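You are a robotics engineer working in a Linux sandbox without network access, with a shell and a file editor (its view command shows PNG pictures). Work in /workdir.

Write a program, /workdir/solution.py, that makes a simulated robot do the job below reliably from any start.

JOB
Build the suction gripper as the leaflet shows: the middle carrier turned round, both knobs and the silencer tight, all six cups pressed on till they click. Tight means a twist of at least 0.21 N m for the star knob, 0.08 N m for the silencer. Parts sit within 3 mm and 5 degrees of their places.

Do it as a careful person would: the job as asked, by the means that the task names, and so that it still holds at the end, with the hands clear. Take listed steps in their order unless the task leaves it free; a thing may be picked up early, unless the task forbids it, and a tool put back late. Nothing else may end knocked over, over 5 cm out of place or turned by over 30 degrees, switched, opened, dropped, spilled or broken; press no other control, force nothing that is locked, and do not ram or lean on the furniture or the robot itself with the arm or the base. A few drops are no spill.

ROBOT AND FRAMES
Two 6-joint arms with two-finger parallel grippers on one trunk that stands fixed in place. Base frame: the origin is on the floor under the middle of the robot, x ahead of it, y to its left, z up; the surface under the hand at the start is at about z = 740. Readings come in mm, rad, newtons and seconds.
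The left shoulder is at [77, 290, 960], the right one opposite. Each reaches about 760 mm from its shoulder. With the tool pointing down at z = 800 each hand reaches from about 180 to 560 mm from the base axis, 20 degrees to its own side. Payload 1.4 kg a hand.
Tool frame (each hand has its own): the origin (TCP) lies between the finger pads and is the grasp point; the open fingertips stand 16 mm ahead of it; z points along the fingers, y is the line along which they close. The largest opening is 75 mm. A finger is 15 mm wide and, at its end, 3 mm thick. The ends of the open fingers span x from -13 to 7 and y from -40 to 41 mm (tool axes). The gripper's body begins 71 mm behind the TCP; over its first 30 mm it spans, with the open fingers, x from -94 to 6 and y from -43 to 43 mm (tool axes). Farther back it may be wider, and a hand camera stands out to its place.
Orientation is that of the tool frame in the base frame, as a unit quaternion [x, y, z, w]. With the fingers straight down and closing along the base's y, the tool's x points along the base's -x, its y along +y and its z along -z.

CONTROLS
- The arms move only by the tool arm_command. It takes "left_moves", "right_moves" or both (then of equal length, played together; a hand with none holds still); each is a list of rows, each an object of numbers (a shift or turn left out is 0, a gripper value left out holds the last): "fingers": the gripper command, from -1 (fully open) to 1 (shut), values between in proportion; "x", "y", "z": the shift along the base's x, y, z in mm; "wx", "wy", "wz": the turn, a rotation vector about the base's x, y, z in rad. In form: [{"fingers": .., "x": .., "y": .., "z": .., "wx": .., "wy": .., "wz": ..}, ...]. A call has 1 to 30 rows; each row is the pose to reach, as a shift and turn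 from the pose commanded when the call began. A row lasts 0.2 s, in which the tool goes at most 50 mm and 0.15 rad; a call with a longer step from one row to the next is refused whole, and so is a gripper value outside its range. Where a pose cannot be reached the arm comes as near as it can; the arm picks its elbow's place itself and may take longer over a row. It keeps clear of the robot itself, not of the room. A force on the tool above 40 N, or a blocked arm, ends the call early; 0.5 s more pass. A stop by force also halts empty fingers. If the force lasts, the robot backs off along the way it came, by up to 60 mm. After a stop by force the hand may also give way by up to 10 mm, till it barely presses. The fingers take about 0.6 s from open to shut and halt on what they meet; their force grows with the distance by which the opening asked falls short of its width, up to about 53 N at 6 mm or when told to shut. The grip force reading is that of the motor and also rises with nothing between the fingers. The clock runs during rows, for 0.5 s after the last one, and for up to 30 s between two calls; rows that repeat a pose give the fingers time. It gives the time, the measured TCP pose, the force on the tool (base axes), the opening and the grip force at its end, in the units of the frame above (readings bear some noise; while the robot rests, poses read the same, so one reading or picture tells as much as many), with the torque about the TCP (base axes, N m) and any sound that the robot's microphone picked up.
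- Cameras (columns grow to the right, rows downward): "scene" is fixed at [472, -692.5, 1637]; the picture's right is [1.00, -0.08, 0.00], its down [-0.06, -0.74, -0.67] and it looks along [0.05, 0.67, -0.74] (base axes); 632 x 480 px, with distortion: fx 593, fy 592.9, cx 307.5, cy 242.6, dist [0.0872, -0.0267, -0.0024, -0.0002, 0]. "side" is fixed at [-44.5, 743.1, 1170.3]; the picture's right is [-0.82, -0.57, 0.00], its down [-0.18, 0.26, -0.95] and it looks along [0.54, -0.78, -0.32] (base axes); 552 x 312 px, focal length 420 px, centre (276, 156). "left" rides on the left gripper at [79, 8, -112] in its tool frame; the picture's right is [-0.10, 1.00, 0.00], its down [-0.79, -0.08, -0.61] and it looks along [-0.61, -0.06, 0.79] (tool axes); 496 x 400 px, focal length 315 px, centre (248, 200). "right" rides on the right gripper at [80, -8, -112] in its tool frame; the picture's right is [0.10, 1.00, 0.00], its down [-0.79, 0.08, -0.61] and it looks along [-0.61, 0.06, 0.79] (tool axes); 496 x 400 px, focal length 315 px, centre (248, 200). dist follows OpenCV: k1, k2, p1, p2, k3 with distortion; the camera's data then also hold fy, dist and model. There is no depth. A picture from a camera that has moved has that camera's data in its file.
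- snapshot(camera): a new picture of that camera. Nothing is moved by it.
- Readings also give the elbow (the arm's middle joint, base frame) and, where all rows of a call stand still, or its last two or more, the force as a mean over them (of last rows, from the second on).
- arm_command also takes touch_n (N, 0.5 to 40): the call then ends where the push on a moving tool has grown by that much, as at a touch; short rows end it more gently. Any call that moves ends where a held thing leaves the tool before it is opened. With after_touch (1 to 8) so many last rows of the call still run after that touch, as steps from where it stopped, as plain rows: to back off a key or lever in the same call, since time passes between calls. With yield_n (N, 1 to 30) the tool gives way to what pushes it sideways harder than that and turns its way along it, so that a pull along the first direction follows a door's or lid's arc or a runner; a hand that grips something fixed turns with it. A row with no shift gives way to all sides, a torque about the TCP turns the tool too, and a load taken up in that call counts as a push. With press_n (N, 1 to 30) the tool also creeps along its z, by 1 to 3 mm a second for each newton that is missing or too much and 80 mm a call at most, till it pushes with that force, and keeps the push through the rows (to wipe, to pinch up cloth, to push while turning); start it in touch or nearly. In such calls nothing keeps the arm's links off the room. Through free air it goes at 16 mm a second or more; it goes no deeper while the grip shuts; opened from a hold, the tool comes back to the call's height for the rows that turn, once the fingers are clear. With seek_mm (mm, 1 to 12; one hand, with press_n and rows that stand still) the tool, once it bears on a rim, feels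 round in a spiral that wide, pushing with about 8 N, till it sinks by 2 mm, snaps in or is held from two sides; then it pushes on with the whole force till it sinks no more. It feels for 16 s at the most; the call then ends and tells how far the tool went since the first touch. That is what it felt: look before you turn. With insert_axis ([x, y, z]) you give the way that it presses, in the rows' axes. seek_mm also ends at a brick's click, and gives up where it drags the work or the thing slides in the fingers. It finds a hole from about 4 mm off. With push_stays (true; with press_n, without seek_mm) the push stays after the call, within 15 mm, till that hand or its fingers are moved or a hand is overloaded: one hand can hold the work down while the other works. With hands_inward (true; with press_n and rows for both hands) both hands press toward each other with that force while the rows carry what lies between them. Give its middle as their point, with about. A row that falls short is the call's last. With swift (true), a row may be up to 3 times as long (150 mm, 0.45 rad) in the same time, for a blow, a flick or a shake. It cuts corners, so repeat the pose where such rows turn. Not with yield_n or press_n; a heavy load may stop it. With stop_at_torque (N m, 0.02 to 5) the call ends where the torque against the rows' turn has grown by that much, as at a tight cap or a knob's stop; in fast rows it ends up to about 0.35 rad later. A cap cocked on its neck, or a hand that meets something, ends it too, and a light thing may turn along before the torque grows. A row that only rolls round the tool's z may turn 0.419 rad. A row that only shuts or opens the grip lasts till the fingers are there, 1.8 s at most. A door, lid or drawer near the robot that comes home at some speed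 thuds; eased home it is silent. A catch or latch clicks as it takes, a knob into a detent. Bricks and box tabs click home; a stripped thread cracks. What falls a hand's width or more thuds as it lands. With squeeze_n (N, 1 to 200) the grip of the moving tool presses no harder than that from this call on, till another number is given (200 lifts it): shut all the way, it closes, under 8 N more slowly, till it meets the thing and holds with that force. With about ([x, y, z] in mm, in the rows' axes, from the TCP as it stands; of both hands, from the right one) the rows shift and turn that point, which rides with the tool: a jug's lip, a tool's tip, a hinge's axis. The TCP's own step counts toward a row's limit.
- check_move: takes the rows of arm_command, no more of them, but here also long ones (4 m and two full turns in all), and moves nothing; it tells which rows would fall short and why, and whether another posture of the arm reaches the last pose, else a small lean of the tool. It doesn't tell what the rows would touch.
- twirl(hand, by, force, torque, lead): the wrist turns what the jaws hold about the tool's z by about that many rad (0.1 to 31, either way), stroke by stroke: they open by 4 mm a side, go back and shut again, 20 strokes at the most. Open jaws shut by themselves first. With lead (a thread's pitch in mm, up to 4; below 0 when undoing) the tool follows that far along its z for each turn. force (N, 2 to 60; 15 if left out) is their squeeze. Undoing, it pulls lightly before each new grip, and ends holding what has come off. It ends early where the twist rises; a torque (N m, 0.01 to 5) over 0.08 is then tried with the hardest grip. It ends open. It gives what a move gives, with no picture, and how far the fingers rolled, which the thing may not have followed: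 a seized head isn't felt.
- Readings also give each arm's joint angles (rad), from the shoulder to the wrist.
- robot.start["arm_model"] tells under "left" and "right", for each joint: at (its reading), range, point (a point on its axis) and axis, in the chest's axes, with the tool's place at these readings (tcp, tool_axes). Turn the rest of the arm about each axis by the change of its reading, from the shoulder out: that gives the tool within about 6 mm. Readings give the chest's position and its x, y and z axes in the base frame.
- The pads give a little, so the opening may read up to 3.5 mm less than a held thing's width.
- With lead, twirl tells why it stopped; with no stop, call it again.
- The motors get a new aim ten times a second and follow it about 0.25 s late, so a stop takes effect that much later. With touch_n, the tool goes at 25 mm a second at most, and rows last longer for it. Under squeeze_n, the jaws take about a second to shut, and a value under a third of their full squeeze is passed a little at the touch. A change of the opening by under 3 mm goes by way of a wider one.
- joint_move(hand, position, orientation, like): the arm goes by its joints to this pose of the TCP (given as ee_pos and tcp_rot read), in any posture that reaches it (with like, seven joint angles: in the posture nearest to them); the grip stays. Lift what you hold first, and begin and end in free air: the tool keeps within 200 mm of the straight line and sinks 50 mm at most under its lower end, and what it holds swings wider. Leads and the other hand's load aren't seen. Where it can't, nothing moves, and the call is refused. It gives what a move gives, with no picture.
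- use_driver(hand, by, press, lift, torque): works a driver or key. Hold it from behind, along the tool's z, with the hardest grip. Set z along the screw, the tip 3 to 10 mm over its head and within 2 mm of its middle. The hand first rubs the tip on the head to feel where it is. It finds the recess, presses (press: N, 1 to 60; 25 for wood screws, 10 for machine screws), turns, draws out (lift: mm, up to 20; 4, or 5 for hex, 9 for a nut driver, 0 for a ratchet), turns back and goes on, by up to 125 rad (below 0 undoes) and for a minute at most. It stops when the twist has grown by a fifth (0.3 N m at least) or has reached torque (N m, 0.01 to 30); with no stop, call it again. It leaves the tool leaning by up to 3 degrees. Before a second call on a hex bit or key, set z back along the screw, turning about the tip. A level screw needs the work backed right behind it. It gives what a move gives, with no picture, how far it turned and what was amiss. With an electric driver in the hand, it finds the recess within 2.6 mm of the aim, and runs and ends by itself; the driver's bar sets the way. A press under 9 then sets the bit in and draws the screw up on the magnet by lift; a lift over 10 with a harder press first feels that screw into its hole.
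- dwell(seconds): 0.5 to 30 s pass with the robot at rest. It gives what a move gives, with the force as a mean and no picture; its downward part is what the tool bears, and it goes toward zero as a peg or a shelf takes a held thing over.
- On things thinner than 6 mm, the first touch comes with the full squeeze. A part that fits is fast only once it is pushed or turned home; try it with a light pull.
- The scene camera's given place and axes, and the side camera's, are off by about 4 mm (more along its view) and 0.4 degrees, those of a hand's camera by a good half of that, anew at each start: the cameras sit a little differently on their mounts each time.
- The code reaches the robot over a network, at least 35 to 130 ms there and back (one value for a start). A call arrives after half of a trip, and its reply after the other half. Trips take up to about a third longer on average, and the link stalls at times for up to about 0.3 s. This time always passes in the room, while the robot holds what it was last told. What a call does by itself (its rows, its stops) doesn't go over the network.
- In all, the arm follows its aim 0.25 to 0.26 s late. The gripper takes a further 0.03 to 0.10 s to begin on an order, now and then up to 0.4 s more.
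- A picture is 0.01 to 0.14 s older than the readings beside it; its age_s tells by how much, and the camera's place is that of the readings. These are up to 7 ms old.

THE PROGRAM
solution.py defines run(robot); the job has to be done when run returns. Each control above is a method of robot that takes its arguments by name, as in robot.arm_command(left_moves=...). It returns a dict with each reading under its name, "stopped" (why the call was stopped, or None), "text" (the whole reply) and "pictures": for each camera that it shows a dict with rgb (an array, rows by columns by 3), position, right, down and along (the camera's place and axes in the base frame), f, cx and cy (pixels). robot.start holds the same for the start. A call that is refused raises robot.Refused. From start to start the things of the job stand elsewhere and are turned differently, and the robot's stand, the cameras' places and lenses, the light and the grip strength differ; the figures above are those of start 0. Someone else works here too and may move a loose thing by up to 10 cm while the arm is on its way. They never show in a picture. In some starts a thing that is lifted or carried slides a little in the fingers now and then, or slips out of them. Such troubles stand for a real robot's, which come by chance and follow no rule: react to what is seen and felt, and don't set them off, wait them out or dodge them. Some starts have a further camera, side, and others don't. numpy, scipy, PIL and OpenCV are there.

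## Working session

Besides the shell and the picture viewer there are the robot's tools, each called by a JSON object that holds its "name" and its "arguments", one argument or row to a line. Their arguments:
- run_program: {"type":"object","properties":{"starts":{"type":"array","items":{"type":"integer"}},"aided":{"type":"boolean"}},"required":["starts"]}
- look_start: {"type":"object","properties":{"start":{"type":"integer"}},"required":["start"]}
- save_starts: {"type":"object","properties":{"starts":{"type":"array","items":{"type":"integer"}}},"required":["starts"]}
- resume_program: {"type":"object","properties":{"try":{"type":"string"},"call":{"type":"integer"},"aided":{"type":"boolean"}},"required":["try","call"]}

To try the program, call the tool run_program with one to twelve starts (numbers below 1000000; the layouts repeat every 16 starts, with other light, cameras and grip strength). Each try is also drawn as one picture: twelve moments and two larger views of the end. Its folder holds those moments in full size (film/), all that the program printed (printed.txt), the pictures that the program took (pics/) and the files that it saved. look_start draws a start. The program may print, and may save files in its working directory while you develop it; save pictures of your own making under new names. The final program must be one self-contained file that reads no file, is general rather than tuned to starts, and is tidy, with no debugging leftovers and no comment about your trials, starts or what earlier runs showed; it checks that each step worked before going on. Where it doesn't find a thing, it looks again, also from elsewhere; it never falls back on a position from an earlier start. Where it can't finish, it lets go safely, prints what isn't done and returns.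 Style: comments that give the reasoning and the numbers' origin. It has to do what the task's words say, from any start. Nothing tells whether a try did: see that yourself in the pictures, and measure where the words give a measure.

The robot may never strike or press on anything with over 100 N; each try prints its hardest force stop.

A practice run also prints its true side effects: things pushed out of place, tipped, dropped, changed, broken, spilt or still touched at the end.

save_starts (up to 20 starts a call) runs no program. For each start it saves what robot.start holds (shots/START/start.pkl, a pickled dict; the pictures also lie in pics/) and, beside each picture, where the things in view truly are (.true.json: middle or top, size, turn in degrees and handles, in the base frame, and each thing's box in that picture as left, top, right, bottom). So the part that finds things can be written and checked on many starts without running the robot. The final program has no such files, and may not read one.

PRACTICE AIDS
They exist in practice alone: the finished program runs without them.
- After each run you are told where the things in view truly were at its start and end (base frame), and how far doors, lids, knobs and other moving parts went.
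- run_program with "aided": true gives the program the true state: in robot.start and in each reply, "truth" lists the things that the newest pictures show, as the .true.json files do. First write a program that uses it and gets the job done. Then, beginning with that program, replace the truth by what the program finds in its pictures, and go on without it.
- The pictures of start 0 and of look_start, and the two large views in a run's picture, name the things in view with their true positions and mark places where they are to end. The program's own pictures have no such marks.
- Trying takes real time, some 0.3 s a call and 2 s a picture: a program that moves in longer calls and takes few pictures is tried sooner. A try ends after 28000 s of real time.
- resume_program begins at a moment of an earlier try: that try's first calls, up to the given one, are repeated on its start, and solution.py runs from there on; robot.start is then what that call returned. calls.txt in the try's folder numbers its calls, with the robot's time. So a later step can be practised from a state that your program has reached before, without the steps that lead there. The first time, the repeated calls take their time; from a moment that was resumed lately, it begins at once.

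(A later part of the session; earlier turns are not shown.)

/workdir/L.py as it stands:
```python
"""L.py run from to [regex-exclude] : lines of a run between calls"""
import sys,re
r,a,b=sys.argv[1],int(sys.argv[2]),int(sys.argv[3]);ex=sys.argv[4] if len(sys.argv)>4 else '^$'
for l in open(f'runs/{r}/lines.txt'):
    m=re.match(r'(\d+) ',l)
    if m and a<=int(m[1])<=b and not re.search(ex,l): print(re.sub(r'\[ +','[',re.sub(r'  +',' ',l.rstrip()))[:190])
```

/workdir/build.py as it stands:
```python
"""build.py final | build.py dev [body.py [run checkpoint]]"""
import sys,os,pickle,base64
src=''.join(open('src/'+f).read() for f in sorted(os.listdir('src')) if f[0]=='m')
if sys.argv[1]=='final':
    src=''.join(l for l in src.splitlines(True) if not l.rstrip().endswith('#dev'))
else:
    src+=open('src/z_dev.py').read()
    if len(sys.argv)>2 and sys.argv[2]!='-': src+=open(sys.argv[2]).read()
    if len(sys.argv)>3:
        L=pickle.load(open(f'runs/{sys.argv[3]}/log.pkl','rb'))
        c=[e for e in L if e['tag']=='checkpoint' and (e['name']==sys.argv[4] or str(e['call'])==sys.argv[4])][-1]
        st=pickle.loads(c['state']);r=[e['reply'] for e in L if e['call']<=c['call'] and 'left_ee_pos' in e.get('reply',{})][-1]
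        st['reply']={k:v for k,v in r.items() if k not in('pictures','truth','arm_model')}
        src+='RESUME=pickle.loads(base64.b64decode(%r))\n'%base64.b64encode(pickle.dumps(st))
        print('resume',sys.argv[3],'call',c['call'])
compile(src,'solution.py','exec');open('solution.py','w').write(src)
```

```bash
cd /workdir && export OMP_NUM_THREADS=1 && python3 build.py dev && python3 -m pyflakes solution.py 2>/dev/null | head
```

```text
(no output)
```

{"name": "run_program", "arguments": {
  "starts": [200,201,202,203,204,205,206,207,208,209,210,211],
  "aided": true
}}

```text
start 200: the program ran to its end; ended at 1745 s after 871 calls; force stops 0; side effects: none; picture: runs/020_start200/film.png
truly, at the start (base frame, mm): cup carrier middle [499.0, 187.0, 766.0], turned 2.0 degrees; cup carrier middle [490.0, 248.0, 766.0], turned -9.0 degrees; cup carrier middle [384.0, 337.0, 766.0], turned 34.0 degrees; clamp bar middle [580.0, 228.0, 746.0], turned -88.0 degrees; large suction cup middle [432.0, -93.0, 762.0], turned -117.0 degrees; small suction cup middle [389.0, -71.0, 759.0], turned -117.0 degrees; large suction cup middle [411.0, -133.0, 762.0], turned -117.0 degrees; small suction cup middle [369.0, -111.0, 759.0], turned -117.0 degrees; large suction cup middle [391.0, -173.0, 762.0], turned -117.0 degrees; small suction cup middle [348.0, -151.0, 759.0], turned -117.0 degrees; star knob middle [658.0, -50.0, 751.0], turned -88.0 degrees; star knob middle [529.0, -176.0, 751.0], turned -42.0 degrees; silencer middle [628.0, -299.0, 762.0], turned -52.0 degrees; peg board middle [390.0, -122.0, 748.0], turned -117.0 degrees
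truly, at the end (base frame, mm): cup carrier middle [500.0, 80.0, 825.0], turned 0.0 degrees; cup carrier middle [500.0, 30.0, 825.0], turned 180.0 degrees; cup carrier middle [500.0, -21.0, 825.0], turned 0.0 degrees; clamp bar middle [500.0, 30.0, 822.0], turned -90.0 degrees; large suction cup middle [461.0, -20.0, 838.0], turned -118.0 degrees; small suction cup middle [461.0, 30.0, 854.0], turned -130.0 degrees; large suction cup middle [539.0, 29.0, 838.0], turned -82.0 degrees; small suction cup middle [539.0, 80.0, 854.0], turned -75.0 degrees; large suction cup middle [461.0, 80.0, 838.0], turned -82.0 degrees; small suction cup middle [539.0, -21.0, 854.0], turned -35.0 degrees; star knob middle [500.0, 120.0, 839.0], turned 142.0 degrees; star knob middle [500.0, -60.0, 839.0], turned -62.0 degrees; silencer middle [597.0, 30.0, 823.0], turned -24.0 degrees; peg board middle [392.0, -120.0, 748.0], turned -118.0 degrees
The suction gripper is built.
calls 871 real 2139 s

start 201: the program ran to its end; ended at 1976 s after 967 calls; force stops 1, the hardest at 40 N; side effects: none; picture: runs/020_start201/film.png
truly, at the start (base frame, mm): cup carrier middle [359.0, 170.0, 766.0], turned -35.0 degrees; cup carrier middle [419.0, 284.0, 766.0], turned -1.0 degrees; cup carrier middle [521.0, 210.0, 766.0], turned 26.0 degrees; clamp bar middle [666.0, 213.0, 746.0], turned -78.0 degrees; large suction cup middle [498.0, -164.0, 762.0], turned -120.0 degrees; small suction cup middle [457.0, -140.0, 759.0], turned -120.0 degrees; large suction cup middle [475.0, -203.0, 762.0], turned -120.0 degrees; small suction cup middle [434.0, -179.0, 759.0], turned -120.0 degrees; large suction cup middle [453.0, -242.0, 762.0], turned -120.0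 degrees; small suction cup middle [411.0, -218.0, 759.0], turned -120.0 degrees; star knob middle [583.0, -87.0, 751.0], turned -75.0 degrees; star knob middle [586.0, -219.0, 751.0], turned -57.0 degrees; silencer middle [611.0, -164.0, 762.0], turned -125.0 degrees; peg board middle [455.0, -191.0, 748.0], turned -120.0 degrees
truly, at the end (base frame, mm): cup carrier middle [500.0, -21.0, 825.0], turned 0.0 degrees; cup carrier middle [500.0, 30.0, 825.0], turned 180.0 degrees; cup carrier middle [500.0, 80.0, 825.0], turned 0.0 degrees; clamp bar middle [499.0, 29.0, 822.0], turned -90.0 degrees; large suction cup middle [539.0, 29.0, 838.0], turned -177.0 degrees; small suction cup middle [461.0, 30.0, 854.0], turned -134.0 degrees; large suction cup middle [461.0, -21.0, 838.0], turned -122.0 degrees; small suction cup middle [539.0, -21.0, 854.0], turned -79.0 degrees; large suction cup middle [461.0, 80.0, 838.0], turned -126.0 degrees; small suction cup middle [539.0, 80.0, 853.0], turned -102.0 degrees; star knob middle [500.0, 120.0, 839.0], turned -144.0 degrees; star knob middle [500.0, -60.0, 839.0], turned -40.0 degrees; silencer middle [597.0, 30.0, 823.0], turned -56.0 degrees; peg board middle [455.0, -191.0, 748.0], turned -121.0 degrees
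Setback: the base is not seen well.
Setback: the silencer is not seen in its place.
Setback: the left arm was stopped: stopped in row 2 (left hand): the force on the tool passed its limit at 40 N (the readings are from after the stop); the commanded pose is now the measured one.
The suction gripper is built.
calls 967 real 2419 s

start 202: the program ran to its end; ended at 1917 s after 953 calls; force stops 0; side effects: none; picture: runs/020_start202/film.png
truly, at the start (base frame, mm): cup carrier middle [377.0, 110.0, 766.0], turned -3.0 degrees; cup carrier middle [377.0, 242.0, 766.0], turned 35.0 degrees; cup carrier middle [490.0, 335.0, 766.0], turned 6.0 degrees; clamp bar middle [643.0, 167.0, 746.0], turned -76.0 degrees; large suction cup middle [420.0, -159.0, 762.0], turned -80.0 degrees; small suction cup middle [372.0, -168.0, 759.0], turned -80.0 degrees; large suction cup middle [428.0, -204.0, 762.0], turned -80.0 degrees; small suction cup middle [380.0, -212.0, 759.0], turned -80.0 degrees; large suction cup middle [435.0, -248.0, 762.0], turned -80.0 degrees; small suction cup middle [388.0, -256.0, 759.0], turned -80.0 degrees; star knob middle [581.0, -74.0, 751.0], turned -62.0 degrees; star knob middle [526.0, -132.0, 751.0], turned -86.0 degrees; silencer middle [641.0, -270.0, 762.0], turned -99.0 degrees; peg board middle [404.0, -208.0, 748.0], turned -80.0 degrees
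truly, at the end (base frame, mm): cup carrier middle [500.0, 80.0, 825.0], turned 0.0 degrees; cup carrier middle [500.0, 30.0, 825.0], turned 180.0 degrees; cup carrier middle [500.0, -21.0, 825.0], turned 0.0 degrees; clamp bar middle [499.0, 30.0, 822.0], turned -90.0 degrees; large suction cup middle [461.0, 80.0, 838.0], turned -63.0 degrees; small suction cup middle [539.0, 81.0, 854.0], turned -10.0 degrees; large suction cup middle [539.0, 30.0, 838.0], turned -10.0 degrees; small suction cup middle [539.0, -21.0, 854.0], turned -132.0 degrees; large suction cup middle [461.0, -20.0, 838.0], turned -98.0 degrees; small suction cup middle [461.0, 30.0, 854.0], turned 49.0 degrees; star knob middle [500.0, 120.0, 839.0], turned 102.0 degrees; star knob middle [500.0, -60.0, 839.0], turned -60.0 degrees; silencer middle [597.0, 30.0, 823.0], turned 30.0 degrees; peg board middle [404.0, -209.0, 748.0], turned -80.0 degrees
The suction gripper is built.
calls 953 real 2384 s

start 203: the program ran to its end; ended at 1900 s after 934 calls; force stops 0; side effects: none; picture: runs/020_start203/film.png
truly, at the start (base frame, mm): cup carrier middle [441.0, 198.0, 766.0], turned -21.0 degrees; cup carrier middle [484.0, 263.0, 766.0], turned 2.0 degrees; cup carrier middle [394.0, 352.0, 766.0], turned 35.0 degrees; clamp bar middle [595.0, 237.0, 746.0], turned -108.0 degrees; large suction cup middle [408.0, -90.0, 762.0], turned -97.0 degrees; small suction cup middle [361.0, -83.0, 759.0], turned -97.0 degrees; large suction cup middle [403.0, -134.0, 762.0], turned -97.0 degrees; small suction cup middle [355.0, -128.0, 759.0], turned -97.0 degrees; large suction cup middle [397.0, -179.0, 762.0], turned -97.0 degrees; small suction cup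 middle [349.0, -173.0, 759.0], turned -97.0 degrees; star knob middle [561.0, -131.0, 751.0], turned -65.0 degrees; star knob middle [590.0, -207.0, 751.0], turned -62.0 degrees; silencer middle [541.0, -343.0, 762.0], turned -108.0 degrees; peg board middle [379.0, -131.0, 748.0], turned -97.0 degrees
truly, at the end (base frame, mm): cup carrier middle [500.0, 80.0, 825.0], turned 0.0 degrees; cup carrier middle [500.0, 30.0, 825.0], turned -180.0 degrees; cup carrier middle [500.0, -21.0, 825.0], turned 0.0 degrees; clamp bar middle [499.0, 29.0, 822.0], turned -90.0 degrees; large suction cup middle [461.0, 80.0, 838.0], turned -62.0 degrees; small suction cup middle [539.0, 81.0, 853.0], turned -18.0 degrees; large suction cup middle [539.0, 30.0, 838.0], turned -74.0 degrees; small suction cup middle [461.0, 30.0, 854.0], turned -85.0 degrees; large suction cup middle [461.0, -20.0, 838.0], turned 11.0 degrees; small suction cup middle [539.0, -21.0, 854.0], turned -87.0 degrees; star knob middle [500.0, -60.0, 839.0], turned -48.0 degrees; star knob middle [500.0, 120.0, 839.0], turned 113.0 degrees; silencer middle [597.0, 30.0, 823.0], turned -81.0 degrees; peg board middle [379.0, -130.0, 748.0], turned -96.0 degrees
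The suction gripper is built.
calls 934 real 2353 s

start 204: the program ran to its end; ended at 332 s after 154 calls; force stops 0; side effects: none; picture: runs/020_start204/film.png
truly, at the start (base frame, mm): cup carrier middle [372.0, 85.0, 766.0], turned 15.0 degrees; cup carrier middle [515.0, 249.0, 766.0], turned -31.0 degrees; cup carrier middle [409.0, 351.0, 766.0], turned 21.0 degrees; clamp bar middle [619.0, 300.0, 746.0], turned -90.0 degrees; large suction cup middle [473.0, -133.0, 762.0], turned -82.0 degrees; small suction cup middle [426.0, -140.0, 759.0], turned -82.0 degrees; large suction cup middle [480.0, -178.0, 762.0], turned -82.0 degrees; small suction cup middle [433.0, -185.0, 759.0], turned -82.0 degrees; large suction cup middle [487.0, -222.0, 762.0], turned -82.0 degrees; small suction cup middle [439.0, -229.0, 759.0], turned -82.0 degrees; star knob middle [548.0, -168.0, 751.0], turned -80.0 degrees; star knob middle [632.0, -82.0, 751.0], turned -104.0 degrees; silencer middle [640.0, -255.0, 762.0], turned -75.0 degrees; peg board middle [456.0, -181.0, 748.0], turned -82.0 degrees
truly, at the end (base frame, mm): cup carrier middle [500.0, 30.0, 826.0], turned 180.0 degrees; cup carrier middle [500.0, -21.0, 826.0], turned 0.0 degrees; cup carrier middle [500.0, 80.0, 826.0], turned 0.0 degrees; clamp bar middle [714.0, 235.0, 746.0], turned -102.0 degrees; large suction cup middle [473.0, -133.0, 762.0], turned -82.0 degrees; small suction cup middle [426.0, -140.0, 759.0], turned -82.0 degrees; large suction cup middle [480.0, -178.0, 762.0], turned -82.0 degrees; small suction cup middle [433.0, -185.0, 759.0], turned -82.0 degrees; large suction cup middle [487.0, -222.0, 762.0], turned -82.0 degrees; small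 suction cup middle [439.0, -229.0, 759.0], turned -82.0 degrees; star knob middle [548.0, -168.0, 751.0], turned -80.0 degrees; star knob middle [632.0, -82.0, 751.0], turned -104.0 degrees; silencer middle [640.0, -255.0, 762.0], turned -75.0 degrees; peg board middle [456.0, -181.0, 748.0], turned -82.0 degrees
Setback: the clamp bar is not where it was.
Setback: the fingers have missed the clamp bar.
Setback: no clamp bar is within reach.
Setback: no clamp bar is within reach.
Setback: no clamp bar is within reach.
Setback: no clamp bar is within reach.
Not done: fit the clamp bar, fit the right knob, run the right knob down, fit the left knob, tighten the left knob, tighten the right knob, tighten the left knob, fit the silencer, tighten the silencer, fit the left large cup, fit the middle large cup, fit the right large cup, fit the left small cup, fit the middle small cup, fit the right small cup.
calls 154 real 605 s

start 205: the program ran to its end; ended at 1859 s after 946 calls; force stops 0; side effects: none; picture: runs/020_start205/film.png
truly, at the start (base frame, mm): cup carrier middle [468.0, 225.0, 766.0], turned -10.0 degrees; cup carrier middle [440.0, 285.0, 766.0], turned -13.0 degrees; cup carrier middle [424.0, 369.0, 766.0], turned 11.0 degrees; clamp bar middle [606.0, 174.0, 746.0], turned -57.0 degrees; large suction cup middle [441.0, -114.0, 762.0], turned -53.0 degrees; small suction cup middle [402.0, -142.0, 759.0], turned -53.0 degrees; large suction cup middle [468.0, -150.0, 762.0], turned -53.0 degrees; small suction cup middle [429.0, -179.0, 759.0], turned -53.0 degrees; large suction cup middle [495.0, -186.0, 762.0], turned -53.0 degrees; small suction cup middle [456.0, -215.0, 759.0], turned -53.0 degrees; star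 knob middle [610.0, -39.0, 751.0], turned -121.0 degrees; star knob middle [630.0, -183.0, 751.0], turned -58.0 degrees; silencer middle [603.0, -276.0, 762.0], turned -90.0 degrees; peg board middle [448.0, -164.0, 748.0], turned -53.0 degrees
truly, at the end (base frame, mm): cup carrier middle [500.0, 80.0, 825.0], turned 0.0 degrees; cup carrier middle [500.0, 30.0, 825.0], turned 180.0 degrees; cup carrier middle [500.0, -21.0, 825.0], turned 0.0 degrees; clamp bar middle [499.0, 29.0, 822.0], turned -90.0 degrees; large suction cup middle [461.0, 80.0, 838.0], turned -57.0 degrees; small suction cup middle [539.0, -21.0, 854.0], turned -124.0 degrees; large suction cup middle [539.0, 29.0, 838.0], turned -10.0 degrees; small suction cup middle [461.0, 30.0, 854.0], turned 29.0 degrees; large suction cup middle [461.0, -21.0, 838.0], turned 34.0 degrees; small suction cup middle [539.0, 80.0, 853.0], turned 14.0 degrees; star knob middle [500.0, 120.0, 839.0], turned -157.0 degrees; star knob middle [500.0, -60.0, 839.0], turned -22.0 degrees; silencer middle [597.0, 30.0, 823.0], turned -33.0 degrees; peg board middle [448.0, -164.0, 748.0], turned -53.0 degrees
The suction gripper is built.
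calls 946 real 2315 s

start 206: the program ran to its end; ended at 1758 s after 916 calls; force stops 0; side effects: none; picture: runs/020_start206/film.png
truly, at the start (base frame, mm): cup carrier middle [447.0, 166.0, 766.0], turned 38.0 degrees; cup carrier middle [510.0, 275.0, 766.0], turned 28.0 degrees; cup carrier middle [442.0, 375.0, 766.0], turned 24.0 degrees; clamp bar middle [603.0, 265.0, 746.0], turned -90.0 degrees; large suction cup middle [421.0, -133.0, 762.0], turned -113.0 degrees; small suction cup middle [377.0, -115.0, 759.0], turned -113.0 degrees; large suction cup middle [404.0, -175.0, 762.0], turned -113.0 degrees; small suction cup middle [360.0, -156.0, 759.0], turned -113.0 degrees; large suction cup middle [387.0, -216.0, 762.0], turned -113.0 degrees; small suction cup middle [343.0, -198.0, 759.0], turned -113.0 degrees; star knob middle [568.0, -137.0, 751.0], turned -86.0 degrees; star knob middle [639.0, -184.0, 751.0], turned -75.0 degrees; silencer middle [646.0, -285.0, 762.0], turned -72.0 degrees; peg board middle [382.0, -165.0, 748.0], turned -113.0 degrees
truly, at the end (base frame, mm): cup carrier middle [500.0, 80.0, 825.0], turned 0.0 degrees; cup carrier middle [500.0, -21.0, 825.0], turned 0.0 degrees; cup carrier middle [500.0, 30.0, 825.0], turned -180.0 degrees; clamp bar middle [500.0, 29.0, 822.0], turned -90.0 degrees; large suction cup middle [461.0, -21.0, 838.0], turned -76.0 degrees; small suction cup middle [539.0, 80.0, 854.0], turned -81.0 degrees; large suction cup middle [539.0, 30.0, 838.0], turned -101.0 degrees; small suction cup middle [461.0, 30.0, 854.0], turned -61.0 degrees; large suction cup middle [461.0, 80.0, 838.0], turned -127.0 degrees; small suction cup middle [539.0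, -21.0, 854.0], turned -92.0 degrees; star knob middle [500.0, -60.0, 839.0], turned -62.0 degrees; star knob middle [500.0, 120.0, 839.0], turned -121.0 degrees; silencer middle [597.0, 30.0, 823.0], turned -69.0 degrees; peg board middle [384.0, -167.0, 748.0], turned -111.0 degrees
The suction gripper is built.
calls 916 real 2248 s

start 207: the program ran to its end; ended at 762 s after 318 calls; force stops 1, the hardest at 46 N; side effects: grip knob is still touched; picture: runs/020_start207/film.png
truly, at the start (base frame, mm): cup carrier middle [508.0, 160.0, 766.0], turned -2.0 degrees; cup carrier middle [415.0, 237.0, 766.0], turned -41.0 degrees; cup carrier middle [414.0, 331.0, 766.0], turned -14.0 degrees; clamp bar middle [533.0, 305.0, 746.0], turned -108.0 degrees; large suction cup middle [442.0, -131.0, 762.0], turned -121.0 degrees; small suction cup middle [401.0, -106.0, 759.0], turned -121.0 degrees; large suction cup middle [418.0, -170.0, 762.0], turned -121.0 degrees; small suction cup middle [377.0, -144.0, 759.0], turned -121.0 degrees; large suction cup middle [395.0, -208.0, 762.0], turned -121.0 degrees; small suction cup middle [354.0, -183.0, 759.0], turned -121.0 degrees; star knob middle [544.0, -101.0, 751.0], turned -70.0 degrees; star knob middle [581.0, -236.0, 751.0], turned -99.0 degrees; silencer middle [482.0, -320.0, 762.0], turned -88.0 degrees; peg board middle [398.0, -157.0, 748.0], turned -121.0 degrees
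truly, at the end (base frame, mm): cup carrier middle [500.0, 80.0, 826.0], turned 0.0 degrees; cup carrier middle [500.0, -21.0, 826.0], turned 0.0 degrees; cup carrier middle [500.0, 30.0, 826.0], turned 180.0 degrees; clamp bar middle [500.0, 30.0, 822.0], turned 90.0 degrees; large suction cup middle [442.0, -131.0, 762.0], turned -121.0 degrees; small suction cup middle [401.0, -106.0, 759.0], turned -121.0 degrees; large suction cup middle [418.0, -170.0, 762.0], turned -121.0 degrees; small suction cup middle [377.0, -144.0, 759.0], turned -121.0 degrees; large suction cup middle [395.0, -208.0, 762.0], turned -121.0 degrees; small suction cup middle [354.0, -183.0, 759.0], turned -121.0 degrees; star knob middle [368.0, -5.0, 1087.0], turned -108.0 degrees; star knob middle [500.0, -60.0, 840.0], turned -144.0 degrees; silencer middle [482.0, -320.0, 762.0], turned -88.0 degrees; peg board middle [398.0, -157.0, 748.0], turned -121.0 degrees
Setback: the left arm was stopped: stopped in row 7 (left hand): the held thing left the tool; the commanded pose is now the measured one.
Setback: the right arm was stopped: stopped in row 21 (right hand): the force on the tool passed its limit at 46 N (the readings are from after the stop); the commanded pose is now the measured one.
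Setback: there is no room to put the star knob down.
Setback: there is no room to put the star knob down.
Setback: there is no room to put the star knob down.
Setback: there is no room to put the star knob down.
Setback: there is no room to put the star knob down.
Setback: there is no room to put the star knob down.
Setback: there is no room to put the star knob down.
Setback: there is no room to put the star knob down.
Setback: there is no room to put the star knob down.
Setback: there is no room to put the star knob down.
Setback: there is no room to put the star knob down.
Not done: fit the left knob, tighten the left knob, tighten the right knob, tighten the left knob, fit the silencer, tighten the silencer, fit the left large cup, fit the middle large cup, fit the right large cup, fit the left small cup, fit the middle small cup, fit the right small cup.
calls 318 real 1133 s

start 208: the program ran to its end; ended at 1784 s after 852 calls; force stops 1, the hardest at 40 N; side effects: none; picture: runs/020_start208/film.png
truly, at the start (base frame, mm): cup carrier middle [486.0, 157.0, 766.0], turned 10.0 degrees; cup carrier middle [448.0, 229.0, 766.0], turned -22.0 degrees; cup carrier middle [408.0, 332.0, 766.0], turned 17.0 degrees; clamp bar middle [540.0, 316.0, 746.0], turned -83.0 degrees; large suction cup middle [442.0, -176.0, 762.0], turned -92.0 degrees; small suction cup middle [394.0, -174.0, 759.0], turned -92.0 degrees; large suction cup middle [440.0, -221.0, 762.0], turned -92.0 degrees; small suction cup middle [392.0, -219.0, 759.0], turned -92.0 degrees; large suction cup middle [439.0, -266.0, 762.0], turned -92.0 degrees; small suction cup middle [391.0, -264.0, 759.0], turned -92.0 degrees; star knob middle [539.0, -184.0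, 751.0], turned -99.0 degrees; star knob middle [568.0, -117.0, 751.0], turned -106.0 degrees; silencer middle [671.0, -294.0, 762.0], turned -81.0 degrees; peg board middle [416.0, -220.0, 748.0], turned -92.0 degrees
truly, at the end (base frame, mm): cup carrier middle [500.0, 80.0, 825.0], turned 0.0 degrees; cup carrier middle [500.0, -21.0, 825.0], turned 0.0 degrees; cup carrier middle [500.0, 30.0, 825.0], turned 180.0 degrees; clamp bar middle [499.0, 30.0, 822.0], turned 90.0 degrees; large suction cup middle [442.0, -176.0, 762.0], turned -92.0 degrees; small suction cup middle [394.0, -174.0, 759.0], turned -92.0 degrees; large suction cup middle [440.0, -221.0, 762.0], turned -92.0 degrees; small suction cup middle [392.0, -219.0, 759.0], turned -92.0 degrees; large suction cup middle [439.0, -266.0, 762.0], turned -92.0 degrees; small suction cup middle [391.0, -264.0, 759.0], turned -92.0 degrees; star knob middle [500.0, -60.0, 839.0], turned -63.0 degrees; star knob middle [500.0, 120.0, 839.0], turned 167.0 degrees; silencer middle [597.0, 30.0, 823.0], turned -74.0 degrees; peg board middle [416.0, -220.0, 748.0], turned -92.0 degrees
Setback: the left arm was stopped: stopped in row 8 (left hand): the held thing left the tool; the commanded pose is now the measured one.
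Setback: the left arm was stopped: stopped in row 10 (left hand): the held thing left the tool; the commanded pose is now the measured one.
Setback: the fingers have missed the silencer.
Setback: the fingers have missed the silencer.
Setback: the fingers have missed the silencer.
Setback: the fingers have missed the silencer.
Setback: the left arm was stopped: stopped in row 2 (left hand): the force on the tool passed its limit at 40 N (the readings are from after the stop); the commanded pose is now the measured one.
Setback: the fingers have missed the silencer.
Not done: tighten the silencer, fit the left large cup, fit the middle large cup, fit the right large cup, fit the left small cup, fit the middle small cup, fit the right small cup.
calls 852 real 2215 s

start 209: the program ran to its end; ended at 2232 s after 1007 calls; force stops 0; side effects: none; picture: runs/020_start209/film.png
truly, at the start (base frame, mm): cup carrier middle [465.0, 194.0, 766.0], turned -30.0 degrees; cup carrier middle [487.0, 280.0, 766.0], turned -8.0 degrees; cup carrier middle [416.0, 335.0, 766.0], turned -9.0 degrees; clamp bar middle [609.0, 301.0, 746.0], turned -76.0 degrees; large suction cup middle [497.0, -130.0, 762.0], turned -120.0 degrees; small suction cup middle [455.0, -106.0, 759.0], turned -120.0 degrees; large suction cup middle [475.0, -169.0, 762.0], turned -120.0 degrees; small suction cup middle [433.0, -145.0, 759.0], turned -120.0 degrees; large suction cup middle [452.0, -208.0, 762.0], turned -120.0 degrees; small suction cup middle [411.0, -184.0, 759.0], turned -120.0 degrees; star knob middle [581.0, -54.0, 751.0], turned -127.0 degrees; star knob middle [654.0, -146.0, 751.0], turned -41.0 degrees; silencer middle [613.0, -218.0, 762.0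], turned -93.0 degrees; peg board middle [454.0, -157.0, 748.0], turned -120.0 degrees
truly, at the end (base frame, mm): cup carrier middle [500.0, -21.0, 825.0], turned 0.0 degrees; cup carrier middle [500.0, 30.0, 825.0], turned 180.0 degrees; cup carrier middle [500.0, 80.0, 825.0], turned 0.0 degrees; clamp bar middle [499.0, 29.0, 822.0], turned -90.0 degrees; large suction cup middle [461.0, 80.0, 838.0], turned -168.0 degrees; small suction cup middle [539.0, 80.0, 854.0], turned -75.0 degrees; large suction cup middle [461.0, -21.0, 838.0], turned -133.0 degrees; small suction cup middle [432.0, -146.0, 759.0], turned -120.0 degrees; large suction cup middle [539.0, 30.0, 838.0], turned -88.0 degrees; small suction cup middle [409.0, -185.0, 759.0], turned -120.0 degrees; star knob middle [500.0, 120.0, 839.0], turned 4.0 degrees; star knob middle [500.0, -60.0, 839.0], turned -22.0 degrees; silencer middle [597.0, 30.0, 823.0], turned -55.0 degrees; peg board middle [453.0, -158.0, 748.0], turned -120.0 degrees
Setback: the left arm was stopped: stopped in row 7 (left hand): the held thing left the tool; the commanded pose is now the measured one.
Setback: the left arm was stopped: stopped in row 8 (left hand): the held thing left the tool; the commanded pose is now the measured one.
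Setback: the left arm was stopped: stopped in row 9 (left hand): the held thing left the tool; the commanded pose is now the measured one.
Setback: no small suction cup is within reach.
Setback: no small suction cup is within reach.
Setback: no small suction cup is within reach.
Setback: no small suction cup is within reach.
Setback: no small suction cup is within reach.
Setback: no small suction cup is within reach.
Not done: fit the middle small cup, fit the right small cup.
calls 1007 real 2664 s

start 210: the program ran to its end; ended at 1837 s after 908 calls; force stops 0; side effects: none; picture: runs/020_start210/film.png
truly, at the start (base frame, mm): cup carrier middle [369.0, 161.0, 766.0], turned -4.0 degrees; cup carrier middle [377.0, 264.0, 766.0], turned 23.0 degrees; cup carrier middle [462.0, 339.0, 766.0], turned 9.0 degrees; clamp bar middle [568.0, 270.0, 746.0], turned -98.0 degrees; large suction cup middle [376.0, -93.0, 762.0], turned -56.0 degrees; small suction cup middle [336.0, -120.0, 759.0], turned -56.0 degrees; large suction cup middle [401.0, -130.0, 762.0], turned -56.0 degrees; small suction cup middle [361.0, -157.0, 759.0], turned -56.0 degrees; large suction cup middle [426.0, -167.0, 762.0], turned -56.0 degrees; small suction cup middle [387.0, -194.0, 759.0], turned -56.0 degrees; star knob middle [620.0, -96.0, 751.0], turned -121.0 degrees; star knob middle [696.0, -215.0, 751.0], turned -51.0 degrees; silencer middle [700.0, -292.0, 762.0], turned -113.0 degrees; peg board middle [381.0, -144.0, 748.0], turned -56.0 degrees
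truly, at the end (base frame, mm): cup carrier middle [500.0, 30.0, 825.0], turned 180.0 degrees; cup carrier middle [500.0, 80.0, 825.0], turned 0.0 degrees; cup carrier middle [500.0, -21.0, 825.0], turned 0.0 degrees; clamp bar middle [500.0, 29.0, 822.0], turned 90.0 degrees; large suction cup middle [461.0, 80.0, 838.0], turned -48.0 degrees; small suction cup middle [539.0, 80.0, 854.0], turned -38.0 degrees; large suction cup middle [539.0, 29.0, 838.0], turned -40.0 degrees; small suction cup middle [539.0, -21.0, 854.0], turned 127.0 degrees; large suction cup middle [461.0, -20.0, 838.0], turned -114.0 degrees; small suction cup middle [461.0, 30.0, 854.0], turned 28.0 degrees; star knob middle [500.0, -60.0, 839.0], turned -117.0 degrees; star knob middle [500.0, 120.0, 839.0], turned -142.0 degrees; silencer middle [597.0, 30.0, 823.0], turned -140.0 degrees; peg board middle [380.0, -144.0, 748.0], turned -56.0 degrees
The suction gripper is built.
calls 908 real 2322 s

start 211: the program ran to its end; ended at 1853 s after 927 calls; force stops 0; side effects: none; picture: runs/020_start211/film.png
truly, at the start (base frame, mm): cup carrier middle [488.0, 165.0, 766.0], turned -2.0 degrees; cup carrier middle [416.0, 227.0, 766.0], turned 24.0 degrees; cup carrier middle [418.0, 349.0, 766.0], turned -8.0 degrees; clamp bar middle [610.0, 219.0, 746.0], turned -93.0 degrees; large suction cup middle [416.0, -143.0, 762.0], turned -82.0 degrees; small suction cup middle [369.0, -149.0, 759.0], turned -82.0 degrees; large suction cup middle [423.0, -187.0, 762.0], turned -82.0 degrees; small suction cup middle [375.0, -194.0, 759.0], turned -82.0 degrees; large suction cup middle [429.0, -232.0, 762.0], turned -82.0 degrees; small suction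 cup middle [381.0, -238.0, 759.0], turned -82.0 degrees; star knob middle [505.0, -141.0, 751.0], turned -98.0 degrees; star knob middle [573.0, -243.0, 751.0], turned -106.0 degrees; silencer middle [470.0, -334.0, 762.0], turned -83.0 degrees; peg board middle [399.0, -191.0, 748.0], turned -82.0 degrees
truly, at the end (base frame, mm): cup carrier middle [500.0, 80.0, 825.0], turned 0.0 degrees; cup carrier middle [500.0, 30.0, 825.0], turned 180.0 degrees; cup carrier middle [500.0, -21.0, 825.0], turned 0.0 degrees; clamp bar middle [499.0, 29.0, 822.0], turned -90.0 degrees; large suction cup middle [539.0, 30.0, 838.0], turned -63.0 degrees; small suction cup middle [539.0, 80.0, 853.0], turned -68.0 degrees; large suction cup middle [461.0, 80.0, 838.0], turned -91.0 degrees; small suction cup middle [539.0, -21.0, 854.0], turned -48.0 degrees; large suction cup middle [461.0, -21.0, 838.0], turned -88.0 degrees; small suction cup middle [461.0, 30.0, 854.0], turned 33.0 degrees; star knob middle [500.0, -60.0, 839.0], turned -46.0 degrees; star knob middle [500.0, 120.0, 839.0], turned 48.0 degrees; silencer middle [597.0, 30.0, 823.0], turned 55.0 degrees; peg board middle [398.0, -191.0, 748.0], turned -83.0 degrees
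The suction gripper is built.
calls 927 real 2302 s
```

```bash
cd /workdir && export OMP_NUM_THREADS=1; echo == 204; python3 L.py 020_start204 118 160 'survey (l|s|cup)' | head -50; echo == 207; python3 L.py 020_start207 262 320 'survey|twist' | head -50
```

```text
== 204
119 in hand (0.67 282 0.60) (0.68 288 0.61) slid=False gap=[-1.8 0.2 0.5 0.2 0.5 0. ]
119 base (0.84 1361 0.00) gap=[0.5 -1.1 2.1 -0. -0.2 0. ]
119 off off=[-2.1 0.3 1.3 -0.3 -0.1 -0.1] height=1.25
123 base (0.82 1308 0.00) gap=[-0. -0.4 1.2 -0. -0.1 -0.1]
123 gauge (0.84 347 0.78) gap=[-1.6 0.2 0.6 0.1 0.6 0. ] height=0.62
123 == fit the clamp bar (447 s, clock 255)
123 plan direct=4.74 take=[4. inf] final=0.74
123 plan side=left at=[616.4 298.8] lean=20.00 tilt=-14.00 along=0 spot=False
125 sight (0.95 380 0.77) gap=[1.2 1.5 2.4 -0.1 -0. -0.1]
127 sight (0.02 6 0.00) (0.01 5 0.00) gap=[-1.5 -0.2 -0. 0.1 0. 5.7]
127 SETBACK why=the clamp bar is not where it was
132 survey clamp bar (0.00 0 0.46)
138 inspect (0.96 533 0.93) at=[691.8 234.2 747.2] all=up:0.89 F2:0.50
138 inspect (0.95 498 0.84) at=[691.7 237.4 747.3] all=up:0.89 F2:0.50
138 inspect (0.96 465 0.91) at=[692.2 235.7 746.8] all=up:0.89 F2:0.50
138 plan direct=17.99 take=[17.1 inf] final=0.74
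138 plan side=left at=[692. 234.3] lean=20.00 tilt=28.00 along=0 spot=False
140 sight (0.97 380 0.75) gap=[-0.8 5.2 0.8 -0.2 1.2 -0.4]
142 sight (0.87 410 0.62) gap=[0.3 -3.3 0.3 0.2 0.2 -0.3]
145 taking miss=[2.3 1.1 5.7 0.2 -0.4 0.2]
146 grip width=0.00 force=42.80
146 SETBACK why=the fingers have missed the clamp bar
151 survey clamp bar (0.00 0 0.43)
151 plan direct=inf take=[inf inf] final=0.74
151 SETBACK why=no clamp bar is within reach
152 survey clamp bar (0.00 0 0.44)
152 plan direct=inf take=[inf inf] final=0.74
152 SETBACK why=no clamp bar is within reach
153 survey clamp bar (0.00 0 0.44)
153 plan direct=inf take=[inf inf] final=0.74
153 SETBACK why=no clamp bar is within reach
154 survey clamp bar (0.00 0 0.44)
154 plan direct=inf take=[inf inf] final=0.74
154 SETBACK why=no clamp bar is within reach
== 207
266 base (0.76 809 0.00) gap=[-0.6 -0.4 0.7 -0.2 0.2 0.5]
266 gauge (0.75 170 0.49) gap=[-0.4 0.3 -0. -0.1 0. 1.9] height=2.30
272 base (0.77 820 0.00) gap=[-1. 0. 0.8 -0.3 0.1 0.4]
272 gauge (0.79 183 0.55) gap=[-0.6 0.4 0.1 -0.1 0.3 -0.8] height=1.85
278 base (0.79 866 0.00) gap=[-1. -0.6 0.6 -0.3 0.1 0.5]
278 gauge (0.75 163 0.52) gap=[-0.4 0.3 -0.1 -0.1 0.2 -0.9] height=1.39
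284 base (0.77 808 0.00) gap=[0. -1.5 0.7 -0.3 0. 0.4]
284 gauge (0.76 174 0.53) gap=[-0.4 0.4 0. -0. 0. 0.2] height=1.00
290 base (0.77 885 0.00) gap=[-0.4 -0.1 0.5 -0.3 0.1 0.4]
290 gauge (0.80 176 0.52) gap=[-0.3 0.1 -0.2 -0. 0. -1.9] height=0.55
293 == fit the left knob (1032 s, clock 692)
293 plan direct=10.20 take=[inf 2.] final=0.00
293 plan side=right at=[539.1 -99.2] lean=45.00 tilt=0.00 along=0 spot=[370. 0.]
296 sight (0.81 135 0.62) gap=[-1. -1.2 -1.9 0.4 0. -2.4]
298 sight (0.61 121 0.42) (0.58 129 0.40) gap=[-1.1 4.6 -0.6 -1. -0.4 -1.3]
300 taking miss=[-0.7 -0.3 -2.1 -0.4 -0.1 0. ]
301 grip width=28.40 force=56.80
303 in hand (0.63 86 0.37) (0.56 79 0.33) slid=True gap=[-0.4 2.8 -1.2 -3.3 -0.1 0.7]
306 in hand (0.67 100 0.22) (0.62 83 0.38) slid=True gap=[-3.5 -3.5 0.1 -10.5 11.1 2.8]
307 >> stopped in row 21 (right hand): the force on the tool passed its limit at 46 N (the readings are from after the stop); the commanded pose is now the measured one | stops so far: 1, th
307 SETBACK why=the right arm was stopped: stopped in row 21 (right hand): the force on the tool passed its limit at 46 N (the readings are from after the stop); the commanded pose is now th
308 >> None | stops so far: 1, the hardest at 46 N
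308 SETBACK why=there is no room to put the star knob down
309 >> None | stops so far: 1, the hardest at 46 N
309 SETBACK why=there is no room to put the star knob down
310 >> None | stops so far: 1, the hardest at 46 N
310 SETBACK why=there is no room to put the star knob down
311 >> None | stops so far: 1, the hardest at 46 N
311 SETBACK why=there is no room to put the star knob down
312 >> None | stops so far: 1, the hardest at 46 N
312 SETBACK why=there is no room to put the star knob down
313 >> None | stops so far: 1, the hardest at 46 N
313 SETBACK why=there is no room to put the star knob down
314 >> None | stops so far: 1, the hardest at 46 N
314 SETBACK why=there is no room to put the star knob down
315 >> None | stops so far: 1, the hardest at 46 N
315 SETBACK why=there is no room to put the star knob down
316 >> None | stops so far: 1, the hardest at 46 N
316 SETBACK why=there is no room to put the star knob down
317 >> None | stops so far: 1, the hardest at 46 N
317 SETBACK why=there is no room to put the star knob down
318 >> None | stops so far: 1, the hardest at 46 N
318 SETBACK why=there is no room to put the star knob down
```

```bash
cd /workdir; ls; wc -l src/*; cat build.py; cat L.py; cat ed.py
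```

```text
L.py
a1.py
a2.py
a3.py
a4.py
b1.py
b2.py
b3.py
b4.py
ba.pkl
ba.py
ba0.py
ba2.py
ba3.pkl
ba3.py
base0.py
bchk.py
bdrop.py
bfit.pkl
body.py
body2.py
build.py
c1.py
c2.py
c3.py
c4.py
d1.py
d2.py
d3.py
ds.pkl
ds.py
ds_old.pkl
dv.py
e1.py
e2.py
e3.py
e4.py
ed.py
f1.py
geo.json
geo.py
k1.pkl
k1.py
k2.py
k3.py
k4.py
k5.py
k6.pkl
k6.py
k7.py
k8.py
kdata.pkl
kin.py
l1.py
l2.py
l3.py
mont.py
p1.py
p2.py
p3.py
p4.py
p5.py
p6.py
pf.py
pf2.py
pfit.pkl
pics
q1.py
q2.py
q3.py
q4.py
r1.py
r2.py
r3.py
rb
rb.py
runs
s1.py
s2.py
s3.py
sh.py
shots
show.py
sl.py
solution.py
src
src_old1
src_old2
src_old3
src_old4
src_old5
start0
t1.py
t10.py
t2.py
t3.py
t4.py
t5.py
t6.py
t7.py
t8.py
t9.py
u1.py
u2.py
u3.py
u4.py
u5.py
u6.py
v
vis.py
w1.py
w10.py
w2.pkl
w2.py
w3.py
w3a.txt
w3b.txt
w4.py
w5.py
w5_carrier.pkl
w5_knob.pkl
w5_large.pkl
w5_silencer.pkl
w5_small.pkl
w6.pkl
w6.py
w7.py
w8.py
w9.py
z1.py
z2.py
z3.py
zoom.py
    43 src/a_kin.py
   101 src/m0_head.py
   191 src/m1_shapes.py
   193 src/m2_view.py
   109 src/m3_find.py
   272 src/m4_arm.py
   116 src/m5_bench.py
   215 src/m6_plan.py
   348 src/m7_work.py
   235 src/m8_job.py
    45 src/x_arm.py
    94 src/z_dev.py
  1962 total
"""build.py final | build.py dev [body.py [run checkpoint]]"""
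import sys,os,pickle,base64
src=''.join(open('src/'+f).read() for f in sorted(os.listdir('src')) if f[0]=='m')
if sys.argv[1]=='final':
    src=''.join(l for l in src.splitlines(True) if not l.rstrip().endswith('#dev'))
else:
    src+=open('src/z_dev.py').read()
    if len(sys.argv)>2 and sys.argv[2]!='-': src+=open(sys.argv[2]).read()
    if len(sys.argv)>3:
        L=pickle.load(open(f'runs/{sys.argv[3]}/log.pkl','rb'))
        c=[e for e in L if e['tag']=='checkpoint' and (e['name']==sys.argv[4] or str(e['call'])==sys.argv[4])][-1]
        st=pickle.loads(c['state']);r=[e['reply'] for e in L if e['call']<=c['call'] and 'left_ee_pos' in e.get('reply',{})][-1]
        st['reply']={k:v for k,v in r.items() if k not in('pictures','truth','arm_model')}
        src+='RESUME=pickle.loads(base64.b64decode(%r))\n'%base64.b64encode(pickle.dumps(st))
        print('resume',sys.argv[3],'call',c['call'])
compile(src,'solution.py','exec');open('solution.py','w').write(src)
"""L.py run from to [regex-exclude] : lines of a run between calls"""
import sys,re
r,a,b=sys.argv[1],int(sys.argv[2]),int(sys.argv[3]);ex=sys.argv[4] if len(sys.argv)>4 else '^$'
for l in open(f'runs/{r}/lines.txt'):
    m=re.match(r'(\d+) ',l)
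    if m and a<=int(m[1])<=b and not re.search(ex,l): print(re.sub(r'\[ +','[',re.sub(r'  +',' ',l.rstrip()))[:190])
def sub(f,a,b,n=1):
    f='/workdir/src/'+[x for x in __import__('os').listdir('/workdir/src') if x.startswith(f)][0] if '/' not in f and '.' not in f else f
    s=open(f).read(); assert s.count(a)>=1,(f,a); assert n==0 or s.count(a)==1,(f,a,s.count(a)); open(f,'w').write(s.replace(a,b))
def between(f,a,b,new):
    f='/workdir/src/'+[x for x in __import__('os').listdir('/workdir/src') if x.startswith(f)][0]
    s=open(f).read(); i=s.index(a); j=s.index(b,i) if b else len(s); open(f,'w').write(s[:i]+new+s[j:])
```

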